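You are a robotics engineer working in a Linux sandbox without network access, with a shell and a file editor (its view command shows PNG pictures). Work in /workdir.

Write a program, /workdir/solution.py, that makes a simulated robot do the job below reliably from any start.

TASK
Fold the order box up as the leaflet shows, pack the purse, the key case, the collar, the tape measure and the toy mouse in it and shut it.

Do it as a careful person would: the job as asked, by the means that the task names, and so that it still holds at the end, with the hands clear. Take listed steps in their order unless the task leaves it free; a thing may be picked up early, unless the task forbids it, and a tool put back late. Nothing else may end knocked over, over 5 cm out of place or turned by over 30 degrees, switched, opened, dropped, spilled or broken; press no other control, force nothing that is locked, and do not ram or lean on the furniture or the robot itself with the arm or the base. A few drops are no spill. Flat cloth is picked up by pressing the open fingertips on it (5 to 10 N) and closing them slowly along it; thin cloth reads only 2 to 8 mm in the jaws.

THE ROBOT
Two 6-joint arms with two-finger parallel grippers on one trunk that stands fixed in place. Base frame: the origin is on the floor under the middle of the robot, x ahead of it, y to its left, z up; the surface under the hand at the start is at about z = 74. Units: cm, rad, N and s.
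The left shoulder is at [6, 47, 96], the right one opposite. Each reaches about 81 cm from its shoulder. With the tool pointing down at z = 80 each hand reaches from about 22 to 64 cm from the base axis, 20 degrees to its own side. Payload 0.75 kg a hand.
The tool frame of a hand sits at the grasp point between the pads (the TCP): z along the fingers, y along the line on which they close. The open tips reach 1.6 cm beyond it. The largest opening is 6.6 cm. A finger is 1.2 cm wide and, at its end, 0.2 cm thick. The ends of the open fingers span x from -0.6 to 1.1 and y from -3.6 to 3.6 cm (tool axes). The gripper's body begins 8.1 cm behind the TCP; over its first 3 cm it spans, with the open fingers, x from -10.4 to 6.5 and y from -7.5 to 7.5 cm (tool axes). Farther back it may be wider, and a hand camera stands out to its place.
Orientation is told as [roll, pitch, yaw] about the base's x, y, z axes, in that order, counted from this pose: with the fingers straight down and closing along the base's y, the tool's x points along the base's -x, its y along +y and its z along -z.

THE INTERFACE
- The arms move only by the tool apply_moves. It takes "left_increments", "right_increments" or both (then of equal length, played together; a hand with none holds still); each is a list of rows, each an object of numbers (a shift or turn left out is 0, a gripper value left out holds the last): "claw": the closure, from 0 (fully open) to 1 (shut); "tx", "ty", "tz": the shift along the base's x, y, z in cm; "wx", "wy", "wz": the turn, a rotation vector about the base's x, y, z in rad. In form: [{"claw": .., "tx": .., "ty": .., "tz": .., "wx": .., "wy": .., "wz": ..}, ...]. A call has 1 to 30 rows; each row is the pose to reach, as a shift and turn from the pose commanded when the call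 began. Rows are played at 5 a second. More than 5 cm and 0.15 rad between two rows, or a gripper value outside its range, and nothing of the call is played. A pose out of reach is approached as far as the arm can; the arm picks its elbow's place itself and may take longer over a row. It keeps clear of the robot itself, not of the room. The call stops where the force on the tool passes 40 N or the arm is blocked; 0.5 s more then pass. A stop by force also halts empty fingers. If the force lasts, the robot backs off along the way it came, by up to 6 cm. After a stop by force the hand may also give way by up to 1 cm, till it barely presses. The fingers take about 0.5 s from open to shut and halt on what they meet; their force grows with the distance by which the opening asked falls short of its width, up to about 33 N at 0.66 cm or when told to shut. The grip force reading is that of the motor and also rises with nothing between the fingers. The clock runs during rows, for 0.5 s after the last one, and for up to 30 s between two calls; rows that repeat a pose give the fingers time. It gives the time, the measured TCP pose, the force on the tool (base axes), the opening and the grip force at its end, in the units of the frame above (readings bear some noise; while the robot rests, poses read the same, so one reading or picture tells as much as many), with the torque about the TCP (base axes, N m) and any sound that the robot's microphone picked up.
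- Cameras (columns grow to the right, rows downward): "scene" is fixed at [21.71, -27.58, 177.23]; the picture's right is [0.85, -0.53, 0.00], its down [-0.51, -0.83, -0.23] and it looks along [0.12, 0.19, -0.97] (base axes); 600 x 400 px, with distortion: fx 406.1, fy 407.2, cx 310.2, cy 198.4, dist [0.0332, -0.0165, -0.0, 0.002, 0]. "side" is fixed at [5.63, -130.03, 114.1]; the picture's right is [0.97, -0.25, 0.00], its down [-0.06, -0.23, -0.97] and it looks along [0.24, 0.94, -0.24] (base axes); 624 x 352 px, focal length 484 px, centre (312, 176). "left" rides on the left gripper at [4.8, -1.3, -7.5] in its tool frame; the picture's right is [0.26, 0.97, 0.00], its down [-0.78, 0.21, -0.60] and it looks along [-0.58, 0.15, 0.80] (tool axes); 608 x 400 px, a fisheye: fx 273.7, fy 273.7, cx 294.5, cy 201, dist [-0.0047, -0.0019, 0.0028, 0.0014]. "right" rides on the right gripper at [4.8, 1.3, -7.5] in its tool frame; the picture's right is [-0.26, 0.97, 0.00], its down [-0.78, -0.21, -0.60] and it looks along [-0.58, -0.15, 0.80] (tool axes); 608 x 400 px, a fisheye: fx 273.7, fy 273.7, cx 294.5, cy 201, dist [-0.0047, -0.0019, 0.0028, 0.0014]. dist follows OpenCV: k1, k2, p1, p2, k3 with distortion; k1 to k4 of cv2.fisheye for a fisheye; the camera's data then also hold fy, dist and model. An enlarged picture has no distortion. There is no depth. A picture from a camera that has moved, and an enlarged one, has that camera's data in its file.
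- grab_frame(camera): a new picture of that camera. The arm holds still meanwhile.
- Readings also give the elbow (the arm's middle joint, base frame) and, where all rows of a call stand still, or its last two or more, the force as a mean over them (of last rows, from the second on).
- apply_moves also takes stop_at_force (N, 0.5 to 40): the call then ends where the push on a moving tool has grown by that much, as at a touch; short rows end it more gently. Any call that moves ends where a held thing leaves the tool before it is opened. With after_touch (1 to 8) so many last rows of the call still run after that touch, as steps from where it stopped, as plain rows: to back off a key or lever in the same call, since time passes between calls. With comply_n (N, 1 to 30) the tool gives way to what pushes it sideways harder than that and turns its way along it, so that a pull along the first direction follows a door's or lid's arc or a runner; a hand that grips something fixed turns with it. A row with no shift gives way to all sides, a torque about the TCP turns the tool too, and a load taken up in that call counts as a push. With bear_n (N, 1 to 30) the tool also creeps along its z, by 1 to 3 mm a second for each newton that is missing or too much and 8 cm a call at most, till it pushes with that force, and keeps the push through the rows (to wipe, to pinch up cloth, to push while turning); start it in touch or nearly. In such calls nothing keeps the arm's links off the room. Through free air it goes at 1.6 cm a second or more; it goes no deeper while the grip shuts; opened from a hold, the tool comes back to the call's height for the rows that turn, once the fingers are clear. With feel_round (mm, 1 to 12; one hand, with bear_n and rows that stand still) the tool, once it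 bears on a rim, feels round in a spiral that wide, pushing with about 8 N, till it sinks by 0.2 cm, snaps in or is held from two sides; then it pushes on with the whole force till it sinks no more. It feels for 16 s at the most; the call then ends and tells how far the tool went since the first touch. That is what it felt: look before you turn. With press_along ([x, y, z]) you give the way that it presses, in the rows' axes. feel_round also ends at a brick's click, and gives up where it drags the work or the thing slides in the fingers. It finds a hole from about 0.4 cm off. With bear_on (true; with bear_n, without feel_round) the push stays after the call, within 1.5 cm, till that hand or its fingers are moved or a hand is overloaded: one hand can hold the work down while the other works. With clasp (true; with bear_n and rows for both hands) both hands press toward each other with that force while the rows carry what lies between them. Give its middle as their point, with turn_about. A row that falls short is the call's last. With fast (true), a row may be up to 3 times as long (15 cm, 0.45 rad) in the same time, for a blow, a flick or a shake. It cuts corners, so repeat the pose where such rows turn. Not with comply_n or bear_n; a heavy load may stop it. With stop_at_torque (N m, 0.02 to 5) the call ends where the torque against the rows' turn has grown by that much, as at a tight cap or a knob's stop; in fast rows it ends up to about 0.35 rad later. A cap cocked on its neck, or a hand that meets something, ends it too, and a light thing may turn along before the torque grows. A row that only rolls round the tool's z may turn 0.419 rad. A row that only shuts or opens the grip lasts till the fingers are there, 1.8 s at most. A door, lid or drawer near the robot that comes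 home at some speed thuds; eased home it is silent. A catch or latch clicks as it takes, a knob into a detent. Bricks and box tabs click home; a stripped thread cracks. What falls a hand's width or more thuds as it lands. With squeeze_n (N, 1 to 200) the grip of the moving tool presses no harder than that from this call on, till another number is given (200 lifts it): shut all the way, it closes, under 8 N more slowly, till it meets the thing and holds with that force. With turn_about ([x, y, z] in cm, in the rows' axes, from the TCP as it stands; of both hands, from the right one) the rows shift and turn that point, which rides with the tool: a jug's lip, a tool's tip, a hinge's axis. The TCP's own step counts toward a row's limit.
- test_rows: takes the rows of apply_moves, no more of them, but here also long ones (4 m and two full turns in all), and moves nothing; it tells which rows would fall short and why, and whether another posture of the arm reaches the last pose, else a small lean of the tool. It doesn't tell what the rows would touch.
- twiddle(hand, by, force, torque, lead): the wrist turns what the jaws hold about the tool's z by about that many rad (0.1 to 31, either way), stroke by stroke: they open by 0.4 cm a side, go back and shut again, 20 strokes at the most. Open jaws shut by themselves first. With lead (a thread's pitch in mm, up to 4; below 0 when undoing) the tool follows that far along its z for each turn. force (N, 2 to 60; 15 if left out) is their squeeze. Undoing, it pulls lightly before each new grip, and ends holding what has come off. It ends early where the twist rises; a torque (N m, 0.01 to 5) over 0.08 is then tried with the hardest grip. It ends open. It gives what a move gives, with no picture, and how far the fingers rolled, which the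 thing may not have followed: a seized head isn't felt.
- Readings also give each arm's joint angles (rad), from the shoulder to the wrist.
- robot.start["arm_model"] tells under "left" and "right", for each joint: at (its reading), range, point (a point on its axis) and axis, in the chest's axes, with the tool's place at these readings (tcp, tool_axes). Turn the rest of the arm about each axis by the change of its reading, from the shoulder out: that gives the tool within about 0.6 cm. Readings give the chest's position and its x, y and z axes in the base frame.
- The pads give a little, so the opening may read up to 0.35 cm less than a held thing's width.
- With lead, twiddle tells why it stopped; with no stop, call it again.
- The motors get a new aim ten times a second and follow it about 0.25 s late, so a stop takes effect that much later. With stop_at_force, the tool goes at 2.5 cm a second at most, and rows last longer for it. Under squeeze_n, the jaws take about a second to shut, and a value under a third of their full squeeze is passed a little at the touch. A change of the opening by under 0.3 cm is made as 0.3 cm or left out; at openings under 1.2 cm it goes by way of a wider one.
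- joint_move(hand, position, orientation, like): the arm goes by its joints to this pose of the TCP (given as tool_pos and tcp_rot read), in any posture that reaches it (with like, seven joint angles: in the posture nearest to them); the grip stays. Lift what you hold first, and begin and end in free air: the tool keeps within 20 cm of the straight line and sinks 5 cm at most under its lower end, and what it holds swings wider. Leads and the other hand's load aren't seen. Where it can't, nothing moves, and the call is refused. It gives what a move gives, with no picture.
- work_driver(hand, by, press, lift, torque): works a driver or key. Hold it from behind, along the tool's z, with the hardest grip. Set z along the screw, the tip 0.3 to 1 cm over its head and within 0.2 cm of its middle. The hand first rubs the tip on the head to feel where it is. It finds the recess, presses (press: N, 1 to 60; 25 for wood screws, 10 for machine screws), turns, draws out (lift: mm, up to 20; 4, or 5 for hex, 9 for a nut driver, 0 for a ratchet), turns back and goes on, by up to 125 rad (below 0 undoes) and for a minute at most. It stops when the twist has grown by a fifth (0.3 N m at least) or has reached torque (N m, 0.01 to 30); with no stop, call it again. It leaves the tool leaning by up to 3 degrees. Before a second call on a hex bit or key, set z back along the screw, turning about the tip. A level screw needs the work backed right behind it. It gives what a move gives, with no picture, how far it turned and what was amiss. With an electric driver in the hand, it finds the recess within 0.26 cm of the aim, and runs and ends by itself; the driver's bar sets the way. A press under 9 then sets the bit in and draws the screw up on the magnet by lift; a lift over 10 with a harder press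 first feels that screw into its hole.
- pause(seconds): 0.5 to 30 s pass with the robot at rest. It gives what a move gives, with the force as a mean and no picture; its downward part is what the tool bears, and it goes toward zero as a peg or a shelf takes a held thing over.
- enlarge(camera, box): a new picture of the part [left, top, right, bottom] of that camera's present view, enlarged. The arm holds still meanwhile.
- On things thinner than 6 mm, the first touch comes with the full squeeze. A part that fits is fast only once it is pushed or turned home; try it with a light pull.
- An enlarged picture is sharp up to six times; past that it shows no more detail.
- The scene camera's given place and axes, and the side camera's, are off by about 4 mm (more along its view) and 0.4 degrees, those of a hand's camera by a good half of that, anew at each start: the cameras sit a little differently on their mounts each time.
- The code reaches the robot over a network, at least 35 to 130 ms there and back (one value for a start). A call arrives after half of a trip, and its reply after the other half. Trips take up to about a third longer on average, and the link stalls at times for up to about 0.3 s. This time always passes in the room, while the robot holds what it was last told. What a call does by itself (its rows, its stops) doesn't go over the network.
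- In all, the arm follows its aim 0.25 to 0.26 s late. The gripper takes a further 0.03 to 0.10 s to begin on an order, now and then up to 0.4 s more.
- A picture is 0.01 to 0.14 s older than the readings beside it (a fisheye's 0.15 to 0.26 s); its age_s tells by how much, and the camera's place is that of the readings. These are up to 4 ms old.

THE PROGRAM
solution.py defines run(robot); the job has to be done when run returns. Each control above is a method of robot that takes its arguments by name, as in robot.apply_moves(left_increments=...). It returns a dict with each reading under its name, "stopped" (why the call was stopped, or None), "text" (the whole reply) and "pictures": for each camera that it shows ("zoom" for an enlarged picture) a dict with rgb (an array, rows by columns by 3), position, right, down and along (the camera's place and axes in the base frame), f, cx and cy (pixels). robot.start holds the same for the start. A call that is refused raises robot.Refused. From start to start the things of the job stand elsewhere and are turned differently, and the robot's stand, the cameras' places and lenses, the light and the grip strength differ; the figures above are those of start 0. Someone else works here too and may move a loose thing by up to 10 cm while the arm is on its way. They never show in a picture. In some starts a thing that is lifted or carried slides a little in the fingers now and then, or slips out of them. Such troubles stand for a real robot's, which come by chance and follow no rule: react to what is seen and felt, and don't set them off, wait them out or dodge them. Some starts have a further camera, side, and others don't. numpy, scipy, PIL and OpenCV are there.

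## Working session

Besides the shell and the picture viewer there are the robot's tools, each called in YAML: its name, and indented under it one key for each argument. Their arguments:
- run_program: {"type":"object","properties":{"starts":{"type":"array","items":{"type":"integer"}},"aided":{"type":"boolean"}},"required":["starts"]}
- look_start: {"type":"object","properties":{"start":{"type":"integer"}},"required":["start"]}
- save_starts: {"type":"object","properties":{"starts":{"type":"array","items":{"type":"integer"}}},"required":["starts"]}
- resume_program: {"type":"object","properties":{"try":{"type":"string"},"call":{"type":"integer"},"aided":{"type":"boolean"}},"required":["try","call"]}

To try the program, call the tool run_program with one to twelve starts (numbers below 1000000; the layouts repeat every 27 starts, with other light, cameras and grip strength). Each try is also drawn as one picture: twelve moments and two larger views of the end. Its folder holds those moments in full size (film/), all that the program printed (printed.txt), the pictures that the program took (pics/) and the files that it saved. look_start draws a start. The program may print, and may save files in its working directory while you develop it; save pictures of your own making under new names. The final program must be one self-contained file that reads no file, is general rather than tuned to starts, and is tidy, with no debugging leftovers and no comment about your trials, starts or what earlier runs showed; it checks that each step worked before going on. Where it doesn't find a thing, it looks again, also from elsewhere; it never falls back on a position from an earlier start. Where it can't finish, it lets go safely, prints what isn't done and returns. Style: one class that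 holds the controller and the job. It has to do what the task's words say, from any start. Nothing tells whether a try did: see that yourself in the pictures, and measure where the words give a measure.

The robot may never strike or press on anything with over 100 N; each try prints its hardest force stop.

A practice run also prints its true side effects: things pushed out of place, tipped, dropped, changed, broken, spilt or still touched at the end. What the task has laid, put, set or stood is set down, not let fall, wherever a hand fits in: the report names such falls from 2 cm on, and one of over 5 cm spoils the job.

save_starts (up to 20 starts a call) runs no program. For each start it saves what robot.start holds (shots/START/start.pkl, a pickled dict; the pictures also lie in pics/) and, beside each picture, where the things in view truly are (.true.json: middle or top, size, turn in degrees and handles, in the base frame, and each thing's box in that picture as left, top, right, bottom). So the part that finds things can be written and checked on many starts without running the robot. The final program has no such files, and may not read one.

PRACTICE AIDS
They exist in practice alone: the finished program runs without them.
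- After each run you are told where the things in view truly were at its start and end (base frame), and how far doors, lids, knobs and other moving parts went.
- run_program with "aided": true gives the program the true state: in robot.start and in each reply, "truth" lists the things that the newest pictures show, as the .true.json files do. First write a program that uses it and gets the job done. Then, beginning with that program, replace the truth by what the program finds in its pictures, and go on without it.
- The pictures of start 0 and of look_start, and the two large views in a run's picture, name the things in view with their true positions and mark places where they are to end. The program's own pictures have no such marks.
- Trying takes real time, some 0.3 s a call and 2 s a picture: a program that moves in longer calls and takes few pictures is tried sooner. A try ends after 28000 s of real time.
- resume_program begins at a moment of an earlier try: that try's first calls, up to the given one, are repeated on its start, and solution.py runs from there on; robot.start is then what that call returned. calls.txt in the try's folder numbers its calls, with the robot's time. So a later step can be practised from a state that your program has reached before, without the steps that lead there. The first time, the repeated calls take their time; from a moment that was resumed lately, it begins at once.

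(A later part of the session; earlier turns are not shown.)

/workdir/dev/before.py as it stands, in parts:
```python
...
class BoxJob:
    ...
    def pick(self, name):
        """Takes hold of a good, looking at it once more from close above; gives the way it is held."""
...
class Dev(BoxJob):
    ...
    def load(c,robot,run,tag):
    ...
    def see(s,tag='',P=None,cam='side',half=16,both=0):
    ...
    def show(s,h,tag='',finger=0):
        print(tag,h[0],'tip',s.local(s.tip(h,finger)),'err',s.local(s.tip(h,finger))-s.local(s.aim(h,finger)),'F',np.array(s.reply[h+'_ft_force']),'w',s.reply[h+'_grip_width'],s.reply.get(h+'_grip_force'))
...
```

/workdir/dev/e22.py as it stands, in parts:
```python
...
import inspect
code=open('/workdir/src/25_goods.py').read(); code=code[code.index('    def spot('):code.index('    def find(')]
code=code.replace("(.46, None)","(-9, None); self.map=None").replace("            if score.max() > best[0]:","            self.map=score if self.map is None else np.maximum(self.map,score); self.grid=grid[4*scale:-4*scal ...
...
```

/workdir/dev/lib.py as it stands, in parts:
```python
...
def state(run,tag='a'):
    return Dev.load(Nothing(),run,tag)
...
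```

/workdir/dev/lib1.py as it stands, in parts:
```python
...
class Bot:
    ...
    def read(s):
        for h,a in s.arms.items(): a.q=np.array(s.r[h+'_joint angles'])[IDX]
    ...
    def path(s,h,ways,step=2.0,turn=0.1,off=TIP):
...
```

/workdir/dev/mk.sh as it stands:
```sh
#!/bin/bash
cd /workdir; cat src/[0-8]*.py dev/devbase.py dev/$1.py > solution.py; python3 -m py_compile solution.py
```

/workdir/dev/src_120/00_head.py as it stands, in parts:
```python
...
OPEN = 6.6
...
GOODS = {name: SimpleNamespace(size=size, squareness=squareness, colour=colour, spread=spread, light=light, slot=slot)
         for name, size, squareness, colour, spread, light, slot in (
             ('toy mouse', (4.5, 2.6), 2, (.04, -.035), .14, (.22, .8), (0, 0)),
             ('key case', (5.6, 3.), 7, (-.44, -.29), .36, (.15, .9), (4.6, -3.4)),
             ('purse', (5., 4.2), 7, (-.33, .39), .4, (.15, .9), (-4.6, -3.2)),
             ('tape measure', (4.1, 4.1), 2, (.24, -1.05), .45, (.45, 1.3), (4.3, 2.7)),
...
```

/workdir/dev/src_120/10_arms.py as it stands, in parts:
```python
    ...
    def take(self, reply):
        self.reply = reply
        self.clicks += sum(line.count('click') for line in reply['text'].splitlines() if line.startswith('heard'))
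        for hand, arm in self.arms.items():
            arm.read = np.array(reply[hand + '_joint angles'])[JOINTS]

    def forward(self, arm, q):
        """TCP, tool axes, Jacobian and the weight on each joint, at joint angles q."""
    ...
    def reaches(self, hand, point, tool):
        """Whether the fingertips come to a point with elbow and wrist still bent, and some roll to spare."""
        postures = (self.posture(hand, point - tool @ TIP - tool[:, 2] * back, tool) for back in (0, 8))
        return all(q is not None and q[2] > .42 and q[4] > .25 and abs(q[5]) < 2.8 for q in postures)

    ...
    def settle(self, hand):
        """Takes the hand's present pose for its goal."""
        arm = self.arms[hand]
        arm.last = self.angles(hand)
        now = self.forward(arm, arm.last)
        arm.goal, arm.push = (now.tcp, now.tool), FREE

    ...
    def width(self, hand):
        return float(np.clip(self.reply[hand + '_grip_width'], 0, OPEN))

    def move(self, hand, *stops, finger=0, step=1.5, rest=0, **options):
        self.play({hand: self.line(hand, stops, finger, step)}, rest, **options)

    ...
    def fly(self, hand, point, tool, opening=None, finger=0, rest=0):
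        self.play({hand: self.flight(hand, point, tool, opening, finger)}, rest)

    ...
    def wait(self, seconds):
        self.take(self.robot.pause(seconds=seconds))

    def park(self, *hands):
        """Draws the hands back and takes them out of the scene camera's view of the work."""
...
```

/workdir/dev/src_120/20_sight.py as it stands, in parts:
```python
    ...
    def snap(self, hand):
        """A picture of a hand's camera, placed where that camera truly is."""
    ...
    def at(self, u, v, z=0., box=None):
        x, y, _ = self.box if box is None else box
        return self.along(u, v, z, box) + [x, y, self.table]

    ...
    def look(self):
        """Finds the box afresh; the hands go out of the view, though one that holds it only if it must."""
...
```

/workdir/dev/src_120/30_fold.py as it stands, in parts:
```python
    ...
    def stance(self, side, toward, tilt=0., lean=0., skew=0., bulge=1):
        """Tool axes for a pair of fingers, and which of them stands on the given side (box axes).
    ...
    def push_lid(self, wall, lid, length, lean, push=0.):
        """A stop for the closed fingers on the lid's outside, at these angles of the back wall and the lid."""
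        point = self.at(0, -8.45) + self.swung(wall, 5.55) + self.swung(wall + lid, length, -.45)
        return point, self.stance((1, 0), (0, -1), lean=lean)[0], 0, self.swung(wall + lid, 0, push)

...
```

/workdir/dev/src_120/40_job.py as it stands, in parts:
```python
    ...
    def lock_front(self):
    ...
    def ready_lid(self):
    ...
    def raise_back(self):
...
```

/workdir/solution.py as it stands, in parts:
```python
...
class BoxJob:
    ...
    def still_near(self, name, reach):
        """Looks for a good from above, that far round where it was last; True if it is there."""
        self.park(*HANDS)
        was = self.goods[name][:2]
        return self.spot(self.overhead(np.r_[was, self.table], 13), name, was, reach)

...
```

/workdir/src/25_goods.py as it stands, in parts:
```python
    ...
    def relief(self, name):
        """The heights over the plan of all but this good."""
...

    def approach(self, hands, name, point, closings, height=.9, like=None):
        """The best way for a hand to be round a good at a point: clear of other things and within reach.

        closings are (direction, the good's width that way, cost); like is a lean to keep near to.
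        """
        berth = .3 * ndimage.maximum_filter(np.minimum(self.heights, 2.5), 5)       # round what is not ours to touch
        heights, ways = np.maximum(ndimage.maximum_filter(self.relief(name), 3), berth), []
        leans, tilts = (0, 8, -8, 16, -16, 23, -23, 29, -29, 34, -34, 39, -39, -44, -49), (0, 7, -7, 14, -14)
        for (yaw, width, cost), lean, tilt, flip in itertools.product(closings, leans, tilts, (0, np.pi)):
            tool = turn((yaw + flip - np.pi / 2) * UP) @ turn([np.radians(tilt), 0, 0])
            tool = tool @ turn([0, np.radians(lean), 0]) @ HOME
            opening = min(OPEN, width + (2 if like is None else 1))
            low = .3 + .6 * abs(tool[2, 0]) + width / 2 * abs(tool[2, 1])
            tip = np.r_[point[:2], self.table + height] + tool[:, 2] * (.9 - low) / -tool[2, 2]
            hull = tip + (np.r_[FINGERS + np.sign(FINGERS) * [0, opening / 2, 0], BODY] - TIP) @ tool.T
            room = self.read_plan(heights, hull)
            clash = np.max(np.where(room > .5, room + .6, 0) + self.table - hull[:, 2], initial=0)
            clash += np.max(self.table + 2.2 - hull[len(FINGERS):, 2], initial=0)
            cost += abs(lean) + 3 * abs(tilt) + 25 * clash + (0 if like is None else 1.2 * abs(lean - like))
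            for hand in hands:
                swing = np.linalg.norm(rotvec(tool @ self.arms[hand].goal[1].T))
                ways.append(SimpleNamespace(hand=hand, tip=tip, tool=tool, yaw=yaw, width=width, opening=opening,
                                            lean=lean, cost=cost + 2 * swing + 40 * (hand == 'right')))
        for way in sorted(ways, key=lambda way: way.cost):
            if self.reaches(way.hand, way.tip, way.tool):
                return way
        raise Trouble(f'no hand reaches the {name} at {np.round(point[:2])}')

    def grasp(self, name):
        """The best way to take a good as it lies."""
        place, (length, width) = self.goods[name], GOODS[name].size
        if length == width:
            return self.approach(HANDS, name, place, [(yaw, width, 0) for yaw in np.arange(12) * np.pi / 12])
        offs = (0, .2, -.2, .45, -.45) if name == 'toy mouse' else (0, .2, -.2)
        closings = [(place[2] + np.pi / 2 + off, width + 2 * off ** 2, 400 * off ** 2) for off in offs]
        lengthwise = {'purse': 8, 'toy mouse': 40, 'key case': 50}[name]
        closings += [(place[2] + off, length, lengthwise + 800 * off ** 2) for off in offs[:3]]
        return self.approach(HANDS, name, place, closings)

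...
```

```bash
cd /workdir; grep -n grab_frame runs/121_start163/calls.txt | tail -16 | tr '\n' ';'; echo; sed -n 520,556p runs/121_start163/calls.txt | tr '\n' ';'; cat runs/122_start163/log.txt runs/122_start166/log.txt
cat > dev/x14.py <<'E'
def begin(robot,run):
    j=Dev.load(robot,run,'prepare'); j.take(robot.start); j.verbose=1
    for h,a in j.arms.items():
        p=j.forward(a,a.read); a.command,a.origin,a.lost,a.opening=a.read.copy(),(p.tcp,p.tool),True,j.width(h); j.settle(h); a.parked=False
    j.park('left','right')
    return j
def run(robot):
    j=begin(robot,'122_start163')
    j.standing=True; j.box=np.array([38.8,4.8,0])
    for k in j.folds: j.folds[k]=0 if k in('base','lid') else 95 if 'wing' in k else 65 if k=='flap' else 34 if k=='back wall' else 90
    j.look()
    for n in ('toy mouse','key case','purse'): j.goods[n][:2]=j.at(*GOODS[n].slot)[:2]
    j.still_near('collar',10)
    name='tape measure'
    j.still_near(name,10); print('est',j.goods[name],'true',j.robot.truth[name]['centre'],'box gauge',j.box[:2]-j.robot.truth['order box']['centre'][:2])
    try:
        w=j.pick(name); j.watch(name,w,'held')
    except Trouble as e:
        print(e); j.snap('left'); print(j.robot.truth[name]['centre'])
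E
dev/mk.sh x14
```

```text
462:462 991.8 s grab_frame;470:470 1019.9 s grab_frame;478:478 1037.4 s grab_frame;488:488 1057.8 s grab_frame;504:504 1085.6 s grab_frame;520:520 1114.5 s grab_frame;536:536 1141.9 s grab_frame;546:546 1163.2 s grab_frame;561:561 1183.9 s grab_frame;571:571 1194.7 s grab_frame;581:581 1205.3 s grab_frame;591:591 1216.0 s grab_frame;601:601 1226.6 s grab_frame;611:611 1237.3 s grab_frame;621:621 1248.1 s grab_frame;631:631 1258.8 s grab_frame;
520 1114.5 s grab_frame;521 1116.0 s apply_moves;522 1117.6 s apply_moves;523 1119.3 s apply_moves;524 1121.3 s apply_moves;525 1124.3 s apply_moves;526 1125.9 s apply_moves;527 1127.3 s apply_moves;528 1128.5 s apply_moves;529 1130.7 s apply_moves;530 1135.0 s apply_moves;531 1135.1 s enlarge;532 1135.5 s enlarge;533 1135.8 s enlarge;534 1136.2 s enlarge;535 1141.8 s apply_moves;536 1141.9 s grab_frame;537 1143.6 s apply_moves;538 1145.2 s apply_moves;539 1149.0 s apply_moves;540 1150.1 s apply_moves;541 1151.9 s apply_moves;542 1156.7 s apply_moves;543 1156.8 s enlarge;544 1157.2 s enlarge;545 1163.2 s apply_moves;546 1163.2 s grab_frame;547 1165.0 s apply_moves;548 1166.5 s apply_moves;549 1170.3 s apply_moves;550 1171.3 s apply_moves;551 1173.2 s apply_moves;552 1178.2 s apply_moves;553 1178.3 s enlarge;554 1178.8 s enlarge;555 1178.8 s enlarge;556 1178.9 s enlarge;== prepare
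  calibrated 74.14 [] [0. 0. 0.] [0. 0. 0.]
look 19 t35 [ 41.77 -13.22  -7.75] err [0. 0.] 0.3 q348/348
  views left 6 [0.02 0.01 0.  ]
  calibrated 74.09 [] [ 0.13 -0.08 -0.12] [0. 0. 0.]
  calibrated 74.09 [] [ 0.13 -0.08 -0.12] [ 0.  0. -0.]
look 35 t63 [ 42.61 -13.61  -8.04] err [ 0.83 -0.39] -0.0 q348/348
  views right 6 [ 0.01  0.01 -0.  ]
  calibrated 74.18 [] [ 0.14 -0.07 -0.13] [ 0.15 -0.01  0.11]
  touch left [50.68  2.22] 0.22
  touch left [38.81  3.97] 0.18
  touch left [ 31.38 -12.11] 0.17
  touch right [ 49.79 -38.08] -0.09
  touch right [ 54.14 -15.47] -0.12
  touch right [50.68  2.22] -0.28
  touch right [38.81  3.97] -0.4
  touch right [ 31.38 -12.11] -0.27
  calibrated 74.19 [ 0.06  0.03 -0.    0.06  0.1  -0.   -0.16 -0.13] [ 0.14 -0.08 -0.26] [ 0.16 -0.01  0.15]
look 72 t137 [ 41.79 -13.87  -8.17] err [ 0.41 -0.55] -0.2 q347/347
SAVED prepare call 75 t 137.0
== prepare
  calibrated 74.17 [] [0. 0. 0.] [0. 0. 0.]
look 19 t35 [41.8  -6.55 -3.1 ] err [0. 0.] -0.1 q347/347
  views left 6 [-0.01 -0.01  0.  ]
  calibrated 74.17 [] [ 0.05 -0.07  0.01] [ 0. -0.  0.]
  calibrated 74.17 [] [ 0.05 -0.07  0.01] [ 0. -0. -0.]
look 35 t64 [42.2  -7.39 -3.02] err [ 0.4  -0.84] -0.0 q347/347
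  views right 6 [-0.01 -0.01 -0.  ]
  calibrated 74.23 [] [ 0.06 -0.06  0.01] [-0.    0.1  -0.19]
  touch left [49.36  9.65] 0.02
  touch left [37.38 10.2 ] 0.06
  touch left [31.6  -6.55] 0.09
  touch right [ 30.54 -29.52] -0.02
  touch right [ 52.52 -30.54] 0.0
  touch right [54.58 -7.61] 0.09
  touch right [37.38 10.2 ] 0.14
  touch right [31.6  -6.55] 0.06
  calibrated 74.24 [-0.03  0.01  0.04 -0.01 -0.04 -0.    0.04  0.02] [ 0.06 -0.07 -0.03] [-0.    0.09 -0.19]
look 72 t138 [42.11 -7.09 -2.67] err [ 0.81 -0.55] 0.3 q348/348
SAVED prepare call 75 t 137.9
```

resume_program:
  try: "runs/121_start163"
  call: 534
  aided: true

```text
start 163: the program ran to its end; ended at 1154 s after 15 calls; force stops 0; side effects: none; picture: runs/123_start163/film.png
truly, at the start (base frame, cm): order box middle [41.8, -13.6, 74.1], turned 172.0 degrees; purse middle [39.9, 24.5, 74.9], turned 84.0 degrees; order box inside top [41.8, -13.7, 74.2], turned 172.0 degrees; key case middle [36.7, 15.0, 74.9], turned -86.0 degrees; collar middle [45.4, 12.2, 74.8], turned 109.0 degrees; tape measure middle [69.5, 20.0, 74.8], turned 81.0 degrees; toy mouse middle [56.5, 14.2, 74.9], turned 86.0 degrees; order box right front ear middle [31.7, -0.9, 74.1], turned to -0.0 degrees (shut 90.0, open 0.0); order box right side middle [30.1, -12.0, 74.1], turned to 0.0 degrees (shut 90.0, open 0.0); order box front wall middle [43.4, -2.5, 74.1], turned to -0.0 degrees (shut 90.0, open 0.0); brass paw type middle [33.8, 30.0, 75.1], turned -90.0 degrees; order box wall top middle [43.8, 0.4, 74.1], turned to -0.0 degrees (shut 90.0, open 0.0); brass e type middle [41.8, 30.0, 75.1], turned -90.0 degrees; order box inner wall middle [44.2, 3.2, 74.1], turned to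 -0.0 degrees (shut 90.0, open 0.0); brass h type middle [33.8, 35.5, 75.1], turned -90.0 degrees; order box right back ear middle [28.6, -23.0, 74.1], turned to 0.0 degrees (shut 90.0, open 0.0)
truly, at the end (base frame, cm): order box middle [38.6, 5.2, 74.1], turned -179.0 degrees; purse middle [33.6, 2.2, 75.1], turned 92.0 degrees; order box inside top [38.6, 5.0, 74.2], turned -179.0 degrees; key case middle [42.7, 2.1, 75.1], turned -179.0 degrees; collar middle [53.6, 21.5, 74.8], turned 118.0 degrees; tape measure middle [71.9, 19.0, 74.8], turned 42.0 degrees; toy mouse middle [38.1, 5.4, 75.1], turned 95.0 degrees; brass s type middle [49.8, 30.0, 75.1], turned -90.0 degrees; order box left front ear middle [44.6, 13.5, 76.8], turned to 89.6 degrees (shut 90.0, open 0.0); order box left side middle [47.7, 5.4, 76.8], turned to 89.8 degrees (shut 90.0, open 0.0); oil bottle middle [27.3, -63.3, 77.9], turned -90.0 degrees; brass e type middle [41.8, 30.0, 75.1], turned -90.0 degrees; box leaflet middle [75.2, -7.5, 87.3], turned -88.0 degrees; type leaflet middle [71.7, 49.0, 87.3], turned -90.0 degrees; order box front wall middle [38.4, 13.6, 76.8], turned to 89.5 degrees (shut 90.0, open 0.0); order box inner wall middle [38.4, 13.1, 76.9], turned to 91.2 degrees (shut 90.0, open 0.0)
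truly, parts that move: order box right front ear turns from 90 (shut) to 0 (open) degrees: -0 at the start, -22.2 to 152.9 on the way, 89.6 at the end; order box right side turns from 90 (shut) to 0 (open) degrees: 0 at the start, 0 to 147.1 on the way, 89.5 at the end; order box front wall turns from 90 (shut) to 0 (open) degrees: -0 at the start, -0.2 to 90.5 on the way, 89.5 at the end; order box wall top turns from 90 (shut) to 0 (open) degrees: -0 at the start, -0.1 to 99.2 on the way, 88 at the end; order box inner wall turns from 90 (shut) to 0 (open) degrees: -0 at the start, -0.2 to 105.1 on the way, 91.2 at the end; order box right back ear turns from 90 (shut) to 0 (open) degrees: 0 at the start, -22.2 to 155 on the way, 88.4 at the end; order box lid flap turns from 90 (shut) to 0 (open) degrees: 0 at the start, 0 to 123.2 on the way, 69.1 at the end; order box right lid wing turns from 90 (shut) to 0 (open) degrees: 0 at the start, 0 to 155.1 on the way, 102.6 at the end
look 79 t1139 [38.78  5.01  1.  ] err [ 0.2  -0.58] 0.0 q229/267 IW0?/90 WT-0?/90 FW0?/88 BW0?/32 F69/65 FW0?/88 FFE0?/90 FBE0?/90 FWg0?/95 NW0?/95 NFE0?/90 NBE0?/90 NWg0?/95
est [70.25 19.62  0.  ] true [69.5, 20.0, 74.8] box gauge [ 0.18 -0.19]
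  pick tape measure left lean -34 w 4.1 shift [ 0.5  -0.25] 0 score 0.93 
down [38.6, 5.2, 74.1] 1 0 LFE90 LF69? LS90 WT88? FW90 IW91 
    down true [69.5, 20.0, 74.8] 81.0 est [70.75 19.38  0.  ] tip [70.07 19.65 75.29] aim [70.09 19.65 75.31] w 6.0
  width 0.0
the tape measure is not in the fingers
[71.9, 19.0, 74.8]
```

```bash
cd /workdir; ls runs/123_start163/pics | grep png | sort -n | tail -12; python3 dev/mont.py runs/123_start163 2 1.2 -4:
```

```text
592_zoom.png
596_zoom.png
597_zoom.png
598_zoom.png
600_left.png
604_left.png
605_zoom.png
607_left.png
runs/123_start163 4
```

View /workdir/dev/v.png

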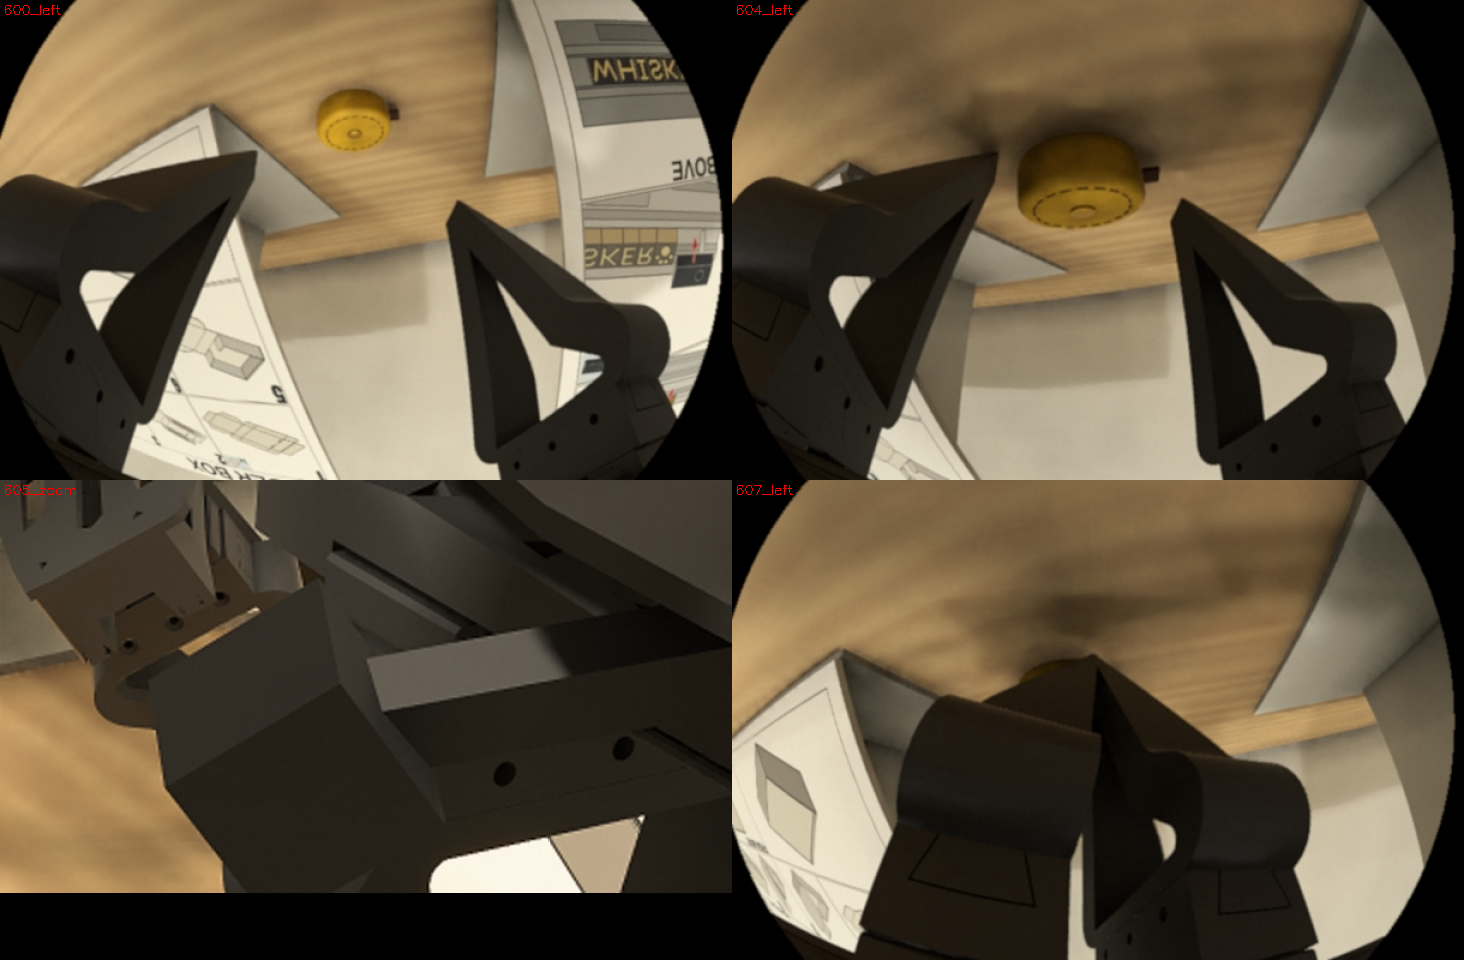

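```bash
cd /workdir; cat > dev/e50.py <<'E'
import sys; sys.path.insert(0,'/workdir/dev'); from lib import *
j=state('122_start163','prepare')
j.standing=True; j.box=np.array([38.78,5.01,0.017])
name='tape measure'; j.goods[name]=np.array([70.25,19.62,0])
for n in ('toy mouse','key case','purse'): j.goods[n][:2]=j.at(*GOODS[n].slot)[:2]
j.goods['collar'][:2]=53.6,21.5
import inspect,textwrap
src=open('/workdir/src/25_goods.py').read()
a=src.index('    def approach'); b=src.index('    def grasp')
code=textwrap.dedent(src[a:b]).replace("lean=lean, cost=","lean=lean, tilt=tilt, clash=clash, cost=").replace("    for way in sorted(ways","    self.ways=ways\n    for way in sorted(ways")
exec(code); Dev.approach=approach
w=j.grasp(name)
k=0
for w in sorted(j.ways,key=lambda w:w.cost):
    if w.hand=='left' and w.cost<130 and j.reaches(w.hand,w.tip,w.tool):
        print(round(np.degrees(w.yaw)),w.lean,w.tilt,round(w.clash,2),round(w.cost),w.tip-[0,0,j.table]); k+=1
        if k>14: break
im=np.clip(j.relief(name)*12,0,255).astype(np.uint8); x,y=j.goods[name][:2]
cv2.circle(im,(int((y+75)*2),int((x-10)*2)),4,255,1)
cv2.imwrite('/workdir/dev/v.png',cv2.resize(im[::-1,::-1],None,fx=4,fy=4,interpolation=0))
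E
python3 dev/e50.py
```

```text
60 -34 14 0.0 78 [70.09 19.65  1.12]
60 -39 14 0.0 83 [70.03 19.67  1.16]
60 -34 7 1.58 96 [70.26 19.62  0.88]
75 -44 0 2.03 96 [70.42 19.57  0.72]
75 -39 0 2.28 98 [70.42 19.57  0.68]
75 -34 0 2.53 99 [70.42 19.57  0.64]
75 39 0 2.28 102 [70.42 19.57  0.68]
75 -44 7 1.55 105 [70.19 19.63  0.96]
60 -39 7 1.95 111 [70.23 19.63  0.92]
75 -49 7 1.66 113 [70.14 19.64  1.  ]
90 -39 -14 1.74 126 [70.03 19.69  1.16]
90 -34 -14 2.0 127 [70.1  19.68  1.12]
75 -39 7 2.66 128 [70.23 19.62  0.92]
75 -44 14 1.66 129 [69.94 19.63  1.2 ]
```

View /workdir/dev/v.png

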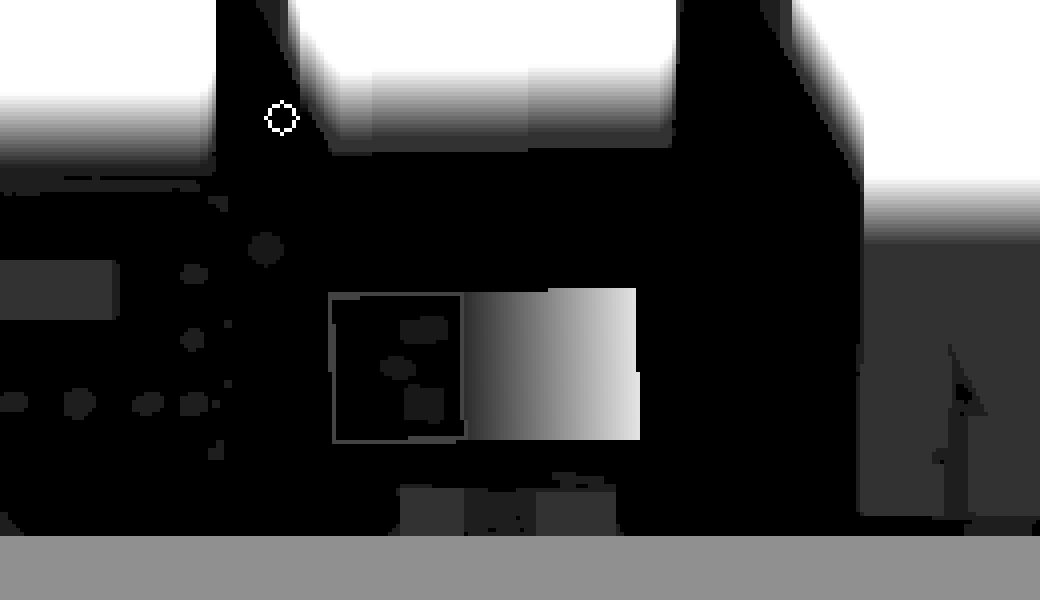

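```bash
cd /workdir; cat > dev/x15.py <<'E'
def begin(robot,run):
    j=Dev.load(robot,run,'prepare'); j.take(robot.start); j.verbose=1
    for h,a in j.arms.items():
        p=j.forward(a,a.read); a.command,a.origin,a.lost,a.opening=a.read.copy(),(p.tcp,p.tool),True,j.width(h); j.settle(h); a.parked=False
    return j
def run(robot):
    j=begin(robot,'122_start166')
    j.standing=True; j.box=np.array([38.8,4.8,0]); j.holder='left'; j.arms['right'].parked=True
    for k in j.folds: j.folds[k]=0 if k in('base','lid') else 95 if 'wing' in k else 65 if k=='flap' else 18 if k=='back wall' else 90
    j.look(); j.see('begin',j.at(0,0,3),half=14,both=1); j.show('left')
    hand='right'
    j.fly(hand, j.at(0, -33, 14), j.stance((1, 0), (0, -1), lean=45)[0], 0)
    j.move(hand, j.at(0, -32, 3), j.at(0, -26.3, 3), step=2.5)
    for wall,lid in ((20, 0), (35, 2), (50, 4), (65, 6), (80, 8), (86,10), (92, 12)):
        j.move(hand, j.push_lid(wall, lid, 13 + wall / 100, 45), step=2)
        j.see(f'{wall}',j.at(0,0,3),half=14,both=1); j.show('left'); j.show('right')
    for k in range(4):
        j.wait(2); j.see('wait',j.at(0,0,3),half=14,both=1)
    j.move(hand, j.push_lid(75, 5, 14, 45), j.push_lid(50, 0, 16, 45), (j.at(0, -31, 18), None, OPEN),step=2.5, rest=2)
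    j.see('end',j.at(0,0,3),half=14,both=1)
E
dev/mk.sh x15
```

```text
(no output)
```

resume_program:
  try: "runs/121_start166"
  call: 487
  aided: true

```text
start 166: the program ran to its end; ended at 1083 s after 42 calls; force stops 1, the hardest at 40 N; side effects: order box is still touched; order box inner is still touched; picture: runs/124_start166/film.png
truly, at the start (base frame, cm): order box middle [42.6, -7.2, 74.1], turned 177.0 degrees; purse middle [69.6, 16.9, 74.9], turned -94.0 degrees; order box inside top [42.6, -7.3, 74.2], turned 177.0 degrees; key case middle [57.1, 29.5, 74.9], turned 137.0 degrees; collar middle [30.9, 17.5, 74.8], turned 144.0 degrees; tape measure middle [48.4, 18.5, 74.8], turned -140.0 degrees; toy mouse middle [58.8, 14.4, 74.9], turned -17.0 degrees; order box right side middle [30.8, -6.6, 74.1], turned to 0.0 degrees (shut 90.0, open 0.0); order box right back ear middle [30.3, -17.7, 74.1], turned to 0.0 degrees (shut 90.0, open 0.0); order box back wall middle [42.0, -18.4, 74.1], turned to -0.0 degrees (shut 90.0, open 0.0); order box right front ear middle [31.4, 4.5, 74.1], turned to -0.0 degrees (shut 90.0, open 0.0); order box front wall middle [43.2, 4.0, 74.1], turned to -0.0 degrees (shut 90.0, open 0.0); brass paw type middle [33.8, 30.0, 75.1], turned -90.0 degrees; brass e type middle [41.8, 30.0, 75.1], turned -90.0 degrees; order box wall top middle [43.3, 6.9, 74.1], turned to -0.0 degrees (shut 90.0, open 0.0); brass h type middle [33.8, 35.5, 75.1], turned -90.0 degrees
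truly, at the end (base frame, cm): order box middle [38.9, 4.5, 74.1], turned -177.0 degrees; purse middle [69.6, 16.9, 74.9], turned -94.0 degrees; order box inside top [38.9, 4.4, 74.2], turned -177.0 degrees; key case middle [57.1, 29.5, 74.9], turned 137.0 degrees; collar middle [30.9, 17.5, 74.8], turned 144.0 degrees; tape measure middle [48.4, 18.5, 74.8], turned -140.0 degrees; toy mouse middle [58.8, 14.4, 74.9], turned -17.0 degrees; order box inner wall middle [38.6, 10.6, 78.8], turned to 64.0 degrees (shut 90.0, open 0.0); order box lid flap middle [40.0, -20.3, 89.6], turned to 68.1 degrees (shut 90.0, open 0.0); order box front wall middle [38.5, 13.2, 76.8], turned to 84.7 degrees (shut 90.0, open 0.0); order box left side middle [48.0, 4.9, 76.8], turned to 89.1 degrees (shut 90.0, open 0.0); order box right side middle [29.7, 4.1, 76.8], turned to 87.5 degrees (shut 90.0, open 0.0); order box wall top middle [38.5, 13.3, 79.6], turned to 53.5 degrees (shut 90.0, open 0.0); order box left front ear middle [44.7, 13.1, 76.8], turned to 89.3 degrees (shut 90.0, open 0.0); order box left back ear middle [45.5, -3.5, 76.8], turned to 88.5 degrees (shut 90.0, open 0.0); order box right front ear middle [32.2, 12.5, 76.9], turned to 89.2 degrees (shut 90.0, open 0.0)
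truly, parts that move: order box right side turns from 90 (shut) to 0 (open) degrees: 0 at the start, 0 to 150.7 on the way, 87.5 at the end; order box right back ear turns from 90 (shut) to 0 (open) degrees: 0 at the start, -30.4 to 150.4 on the way, 79.8 at the end; order box back wall turns from 90 (shut) to 0 (open) degrees: -0 at the start, -0.2 to 90.4 on the way, 90.4 at the end; order box right front ear turns from 90 (shut) to 0 (open) degrees: -0 at the start, -30.5 to 155.5 on the way, 89.2 at the end; order box front wall turns from 90 (shut) to 0 (open) degrees: -0 at the start, -0.2 to 91 on the way, 84.7 at the end; order box wall top turns from 90 (shut) to 0 (open) degrees: -0 at the start, -0.7 to 101 on the way, 53.5 at the end; order box lid flap turns from 90 (shut) to 0 (open) degrees: 0 at the start, 0 to 121.2 on the way, 68.1 at the end; order box inner wall turns from 90 (shut) to 0 (open) degrees: -0 at the start, -0 to 105.5 on the way, 64 at the end
?/65 FW89/91 FFE90/89 FBE88/90 FWg0?/101 NW88/89 NFE90/90 NBE80/90 NWg0?/95
begin [38.9, 4.5, 74.1] 3 0 RBE80 RFE90 LFE90 LBE88 RS88 LS89 WT73 FW90 IW105 
 l tip [ 0.14 -1.36  0.39] err [0. 0. 0.] F [ 0.8 -2.4 17. ] w 4.7 0.0
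20 [38.9, 4.5, 74.1] 3 0 RBE80? RFE90? LFE90 LBE88 LF68 L7 RS88 LS89 WT73 FW90 IW105 A22
 l tip [ 0.09 -1.3   0.33] err [-0.05  0.06 -0.06] F [ 1.1 -0.7 17.4] w 4.7 0.0
 r tip [ -0.06 -26.36   5.78] err [-0.06 -0.13 -0.21] F [ 8.7  2.6 -8.8] w 0.0 18.1
35 [38.9, 4.5, 74.1] 3 0 RBE80? RFE90? LFE89 LBE88 LF68 L6 RS87 LS89 WT53 FW85 IW64 A36
 l tip [ 0.05 -1.29  0.32] err [-0.09  0.07 -0.06] F [ 0.9 -1.3 18.2] w 4.7 0.0
 r tip [ -0.01 -24.05  10.62] err [-0.01 -0.13 -0.23] F [-0.5  0.1 -8. ] w 0.0 17.9
50 [38.9, 4.5, 74.1] 3 0 RBE80? RFE90? LFE89 LBE88? LF68 L7 RS87 LS89 WT53 BW50 FW85 IW64 A50
 l tip [ 0.05 -1.29  0.32] err [-0.09  0.07 -0.06] F [ 1.3 -1.  18. ] w 4.7 0.1
 r tip [ -0.01 -20.41  14.76] err [-0.01 -0.09 -0.15] F [ 0.8  0.4 -7.7] w 0.0 17.9
65 [38.9, 4.5, 74.1] 3 0 RBE80? RFE90? LFE89 LBE88? LF68 L10 RS87 LS89 WT53 BW64 FW85 IW64 A64
 l tip [ 0.05 -1.29  0.32] err [-0.09  0.07 -0.06] F [ 1.9 -1.3 17. ] w 4.7 0.0
 r tip [  0.06 -15.77  17.48] err [ 0.06 -0.11 -0.31] F [-6.8 -5.1 -0.3] w 0.0 17.6
80 [38.9, 4.5, 74.1] 3 0 RBE80? RFE90? LFE89 LBE88? LF68 L11 RS87 LS89 WT53 BW79 FW85 IW64 A79
 l tip [ 0.05 -1.29  0.32] err [-0.09  0.07 -0.06] F [ 0.7 -0.9 17.8] w 4.7 0.1
 r tip [  0.03 -10.61  19.36] err [ 0.03 -0.27  0.12] F [-8.1 -8.4  1.6] w 0.0 18.1
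86 [38.9, 4.5, 74.1] 3 0 RBE80? RFE90? LFE89 LBE88? LF68 L11 RS87 LS89 WT53 BW86 FW85 IW64 A86
 l tip [ 0.05 -1.29  0.32] err [-0.09  0.07 -0.06] F [ 1.9 -1.9 17.9] w 4.7 0.0
 r tip [-0.06 -7.92 19.39] err [-0.06 -0.08  0.03] F [-8.7 -9.4  0. ] w 0.0 17.8
92 [38.9, 4.5, 74.1] 3 0 RBE80? RFE90? LFE89 LBE88? LF68 L15 RS87 LS89 WT53 BW90 FW85 IW64 A90
 l tip [ 0.05 -1.29  0.32] err [-0.09  0.07 -0.06] F [ 0.9 -2.4 17.7] w 4.7 0.0
 r tip [-0.06 -5.5  19.2 ] err [-0.06 -0.18  0.04] F [-8.7 -9.4  0.9] w 0.0 18.2
wait [38.9, 4.5, 74.1] 3 0 RBE80? RFE90? LFE89 LBE88? LF68 L15 RS87 LS89 WT53 BW90 FW85 IW64 A91
wait [38.9, 4.5, 74.1] 3 0 RBE80? RFE90? LFE89 LBE88? LF68 L15 RS87 LS89 WT53 BW90 FW85 IW64 A91
wait [38.9, 4.5, 74.1] 3 0 RBE80? RFE90? LFE89 LBE88? LF68 L15 RS87 LS89 WT53 BW90 FW85 IW64 A91
wait [38.9, 4.5, 74.1] 3 0 RBE80? RFE90? LFE89 LBE88? LF68 L15 RS87 LS89 WT53 BW90 FW85 IW64 A91
end [38.9, 4.5, 74.1] 3 0 RBE80? RFE89 LFE89 LBE88 LF68 L15? RS88 LS89 WT54 BW90? FW85 IW64
```

```bash
cd /workdir; sed -n 376,400p runs/121_start166/calls.txt | tr '\n' ';'; echo; for r in runs/109_start*; do echo $r; sed -n '/== lock_front/,$p' $r/log.txt | cut -c1-170; done | head -90
```

```text
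376 799.4 s apply_moves;377 799.5 s enlarge;378 804.6 s apply_moves;379 806.4 s apply_moves;380 811.9 s apply_moves;381 815.1 s apply_moves;382 818.7 s pause;383 823.1 s apply_moves;384 823.2 s grab_frame;385 827.4 s apply_moves;386 827.5 s enlarge;387 830.8 s apply_moves;388 835.2 s apply_moves;389 835.3 s enlarge;390 835.5 s enlarge;391 835.7 s enlarge;392 835.9 s enlarge;393 836.0 s enlarge;394 836.1 s enlarge;395 840.9 s apply_moves;396 842.3 s apply_moves;397 844.1 s apply_moves;398 847.5 s apply_moves;399 848.7 s apply_moves;400 854.6 s apply_moves;
runs/109_start117
== lock_front
  room []
look 352 t777 [40.64 -8.18  0.73] err [-0.57 -0.2 ] -0.3 q260/291
  up [41.0, -7.8, 74.1] 1 0 WT7 FW90 IW24 
  free [41.0, -7.8, 74.1] 1 0 FW48 IW15 
  roll [41.0, -7.8, 74.1] 1 0 WT18 FW90 IW33 
  roll [41.0, -7.8, 74.1] 1 0 WT50 FW90 IW34 
  roll [41.0, -7.8, 74.1] 1 0 WT92 FW88 IW34 
  roll [41.1, -7.8, 74.1] 1 0 WT90 FW90 IW27 
  low [41.1, -7.8, 74.1] 1 0 WT100 FW90 IW62 
   l tip [-0.32  6.32  0.28] err [-0.32  0.12 -0.22] F [ 4.8 -8.9 13.6] w 2.3 0.0
NOTE 375 ['stopped in row 11 (left hand): the held thing left the tool; the commanded pose is now the measured one']
  pinched [41.2, -7.9, 74.2] 0 1 WT76 FW90 IW105 
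 l tip [-0.08  8.28  0.81] err [-0.08  0.08 -0.09] F [ 11.5 -17.7  -4.1] w 0.51 33.0
  wiped [41.2, -7.9, 74.1] 0 0 WT86 FW90 IW94 
 l tip [-0.01  8.33  0.38] err [-0.02  0.04 -0.14] F [-0.6  1.5  8.9] w 0.61 7.2
NOTE 387 ['heard: click, click']
  seated [41.2, -7.9, 74.1] 0 0 WT87 FW90 IW92 
look 392 t846 [40.78 -8.24 -0.01] err [-0.63 -0.16] -0.0 q240/257 IW92/92 WT87/88 FW90/88 FFE90?/83 NW90/90
JUDGE 9 front wall est [90, 88, 92] true [89.5, 87.4, 91.8]
SAVED j9 call 392 t 846.4
  clicks 2
SAVED lock_front call 392 t 846.4
runs/109_start127
== lock_front
  room []
look 395 t838 [40.62 -8.27 -0.43] err [0.11 0.21] 0.6 q254/283
  up [40.3, -8.6, 74.1] -1 0 WT7 IW20 FW90 
  free [40.3, -8.6, 74.1] -1 0 IW13 FW47 
  roll [40.3, -8.6, 74.1] -1 0 WT16 IW28 FW90 
  roll [40.3, -8.6, 74.1] -1 0 WT46 IW29 FW90 
  roll [40.3, -8.6, 74.1] -1 0 WT90 IW29 FW88 
  roll [40.3, -8.6, 74.1] -1 0 WT92 IW23 FW90 
  low [40.3, -8.6, 74.1] -1 0 WT101 IW61 FW90 
   l tip [-0.44  6.14  0.23] err [-0.44 -0.06 -0.27] F [-3.3  4.8  9.5] w 2.38 2.4
NOTE 418 ['stopped in row 11 (left hand): the held thing left the tool; the commanded pose is now the measured one']
  pinched [40.4, -8.6, 74.2] -1 1 WT73 IW108 FW90 
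 l tip [-0.24  8.13  0.57] err [-0.24 -0.07 -0.33] F [ 3.  -8.7 -5.6] w 0.53 26.1
  wiped [40.4, -8.6, 74.1] -1 0 WT86 IW94 FW90 
 l tip [-0.27  8.15  0.34] err [-0.05  0.05  0.06] F [ 4.4 -8.8 10.9] w 0.6 7.0
NOTE 430 ['heard: click, click']
  seated [40.4, -8.7, 74.1] -1 0 WT87 IW92 FW90 
look 435 t905 [40.67 -8.49 -1.06] err [0.06 0.18] -0.1 q249/270 IW92/92 WT87/88 FW90/88 FFE90?/88
JUDGE 9 front wall est [90, 88, 92] true [89.5, 87.3, 92.0]
SAVED j9 call 435 t 904.6
  clicks 2
SAVED lock_front call 435 t 904.6
runs/109_start128
== lock_front
  room []
look 353 t785 [40.97 -7.85  1.52] err [-1.09 -0.52] 0.5 q293/316
  up [41.3, -8.0, 74.1] 1 0 WT7 FW90 IW23 
  free [41.3, -8.0, 74.1] 1 0 FW48 IW15 
  roll [41.3, -8.0, 74.1] 1 0 WT19 FW90 IW32 
  roll [41.3, -8.0, 74.1] 1 0 WT49 FW90 IW33 
  roll [41.3, -8.0, 74.1] 1 0 WT88 FW88 IW33 
  roll [41.3, -8.0, 74.1] 1 0 WT89 FW90 IW26 
  low [41.3, -8.0, 74.1] 1 0 WT101 FW90 IW60 
   l tip [-0.24  6.27  0.31] err [-0.24  0.07 -0.19] F [-4.6  5.4 13.5] w 2.33 0.1
NOTE 376 ['stopped in row 11 (left hand): the held thing left the tool; the commanded pose is now the measured one']
  pinched [41.4, -8.1, 74.2] 0 1 WT75 FW90 IW105 
 l tip [-0.05  8.35  0.63] err [-0.05  0.15 -0.27] F [  5.6 -10.7  -6.2] w 0.52 32.7
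  wiped [41.4, -8.1, 74.1] 0 0 WT84 FW90 IW96 
 l tip [-0.08  8.25  0.35] err [-0.05 -0.06  0.01] F [ 0.  -0.4  9.4] w 0.59 6.9
NOTE 388 ['heard: click, click']
  seated [41.4, -8.1, 74.1] 0 0 WT87 FW90 IW92 
look 393 t854 [41.01 -7.95  0.86] err [-1.15 -0.52] 0.9 q254/260 IW92/92 WT87/88 FW90/88 FFE90?/86
JUDGE 8 front wall est [90, 88, 92] true [89.5, 87.4, 91.8]
SAVED j8 call 393 t 853.8
  clicks 2
SAVED lock_front call 393 t 853.8
runs/109_start129
== lock_front
  room []
look 336 t711 [41.04 -7.77  0.02] err [0.04 0.03] 0.0 q262/307
  up [41.2, -8.0, 74.1] 0 0 WT7 IW22 FW90 
  free [41.2, -8.0, 74.1] 0 0 IW14 FW47 
  roll [41.2, -8.0, 74.1] 0 0 WT16 IW30 FW90 
  roll [41.2, -8.0, 74.1] 0 0 WT49 IW32 FW90 
  roll [41.1, -8.0, 74.1] 0 0 WT93 IW32 FW88 
  roll [41.1, -8.0, 74.1] 0 0 WT92 IW24 FW90 
  low [41.2, -8.0, 74.1] 0 0 WT102 IW60 FW90 
   l tip [-0.17  6.27  0.32] err [-0.17  0.07 -0.18] F [ 4.2 -9.4 14.7] w 2.43 0.0
NOTE 359 ['stopped in row 12 (left hand): the held thing left the tool; the commanded pose is now the measured one']
  pinched [41.2, -8.1, 74.1] 0 0 WT86 IW95 FW90 
 l tip [0.08 8.22 1.15] err [0.08 0.02 0.25] F [  8.9 -12.8  -3.5] w 0.54 23.0
  wiped [41.2, -8.1, 74.1] -1 0 WT87 IW94 FW90 
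 l tip [0.12 8.2  1.03] err [0.02 0.02 0.27] F [-10.9  16.   11.8] w 0.59 8.4
NOTE 371 ['heard: click, click']
```

```bash
cd /workdir; cat > dev/x15.py <<'E'
def begin(robot,run):
    j=Dev.load(robot,run,'prepare'); j.take(robot.start); j.verbose=1
    for h,a in j.arms.items():
        p=j.forward(a,a.read); a.command,a.origin,a.lost,a.opening=a.read.copy(),(p.tcp,p.tool),True,j.width(h); j.settle(h); a.parked=False
    return j
def run(robot):
    j=begin(robot,'122_start166'); j.park('left','right')
    j.box=np.array([40.5,-8.2,0])
    for k in j.folds: j.folds[k]=88 if 'ear' in k.split() else 90 if k in('far wall','near wall') else 13 if k in('inner wall','flap') or 'wing' in k else 0
    j.look(); j.see('begin',j.at(0,0,3),half=14,both=1)
    j.only=('front','top','inner','side')
    j.lock_front(); j.see('locked',j.at(0,0,3),half=14,both=1)
    j.only=('top','inner')
    j.ready_lid(); j.see('ready',j.at(0,0,3),half=14,both=1)
    j.raise_back(); j.see('raised',j.at(0,0,3),half=14,both=1)
E
dev/mk.sh x15
```

```text
(no output)
```

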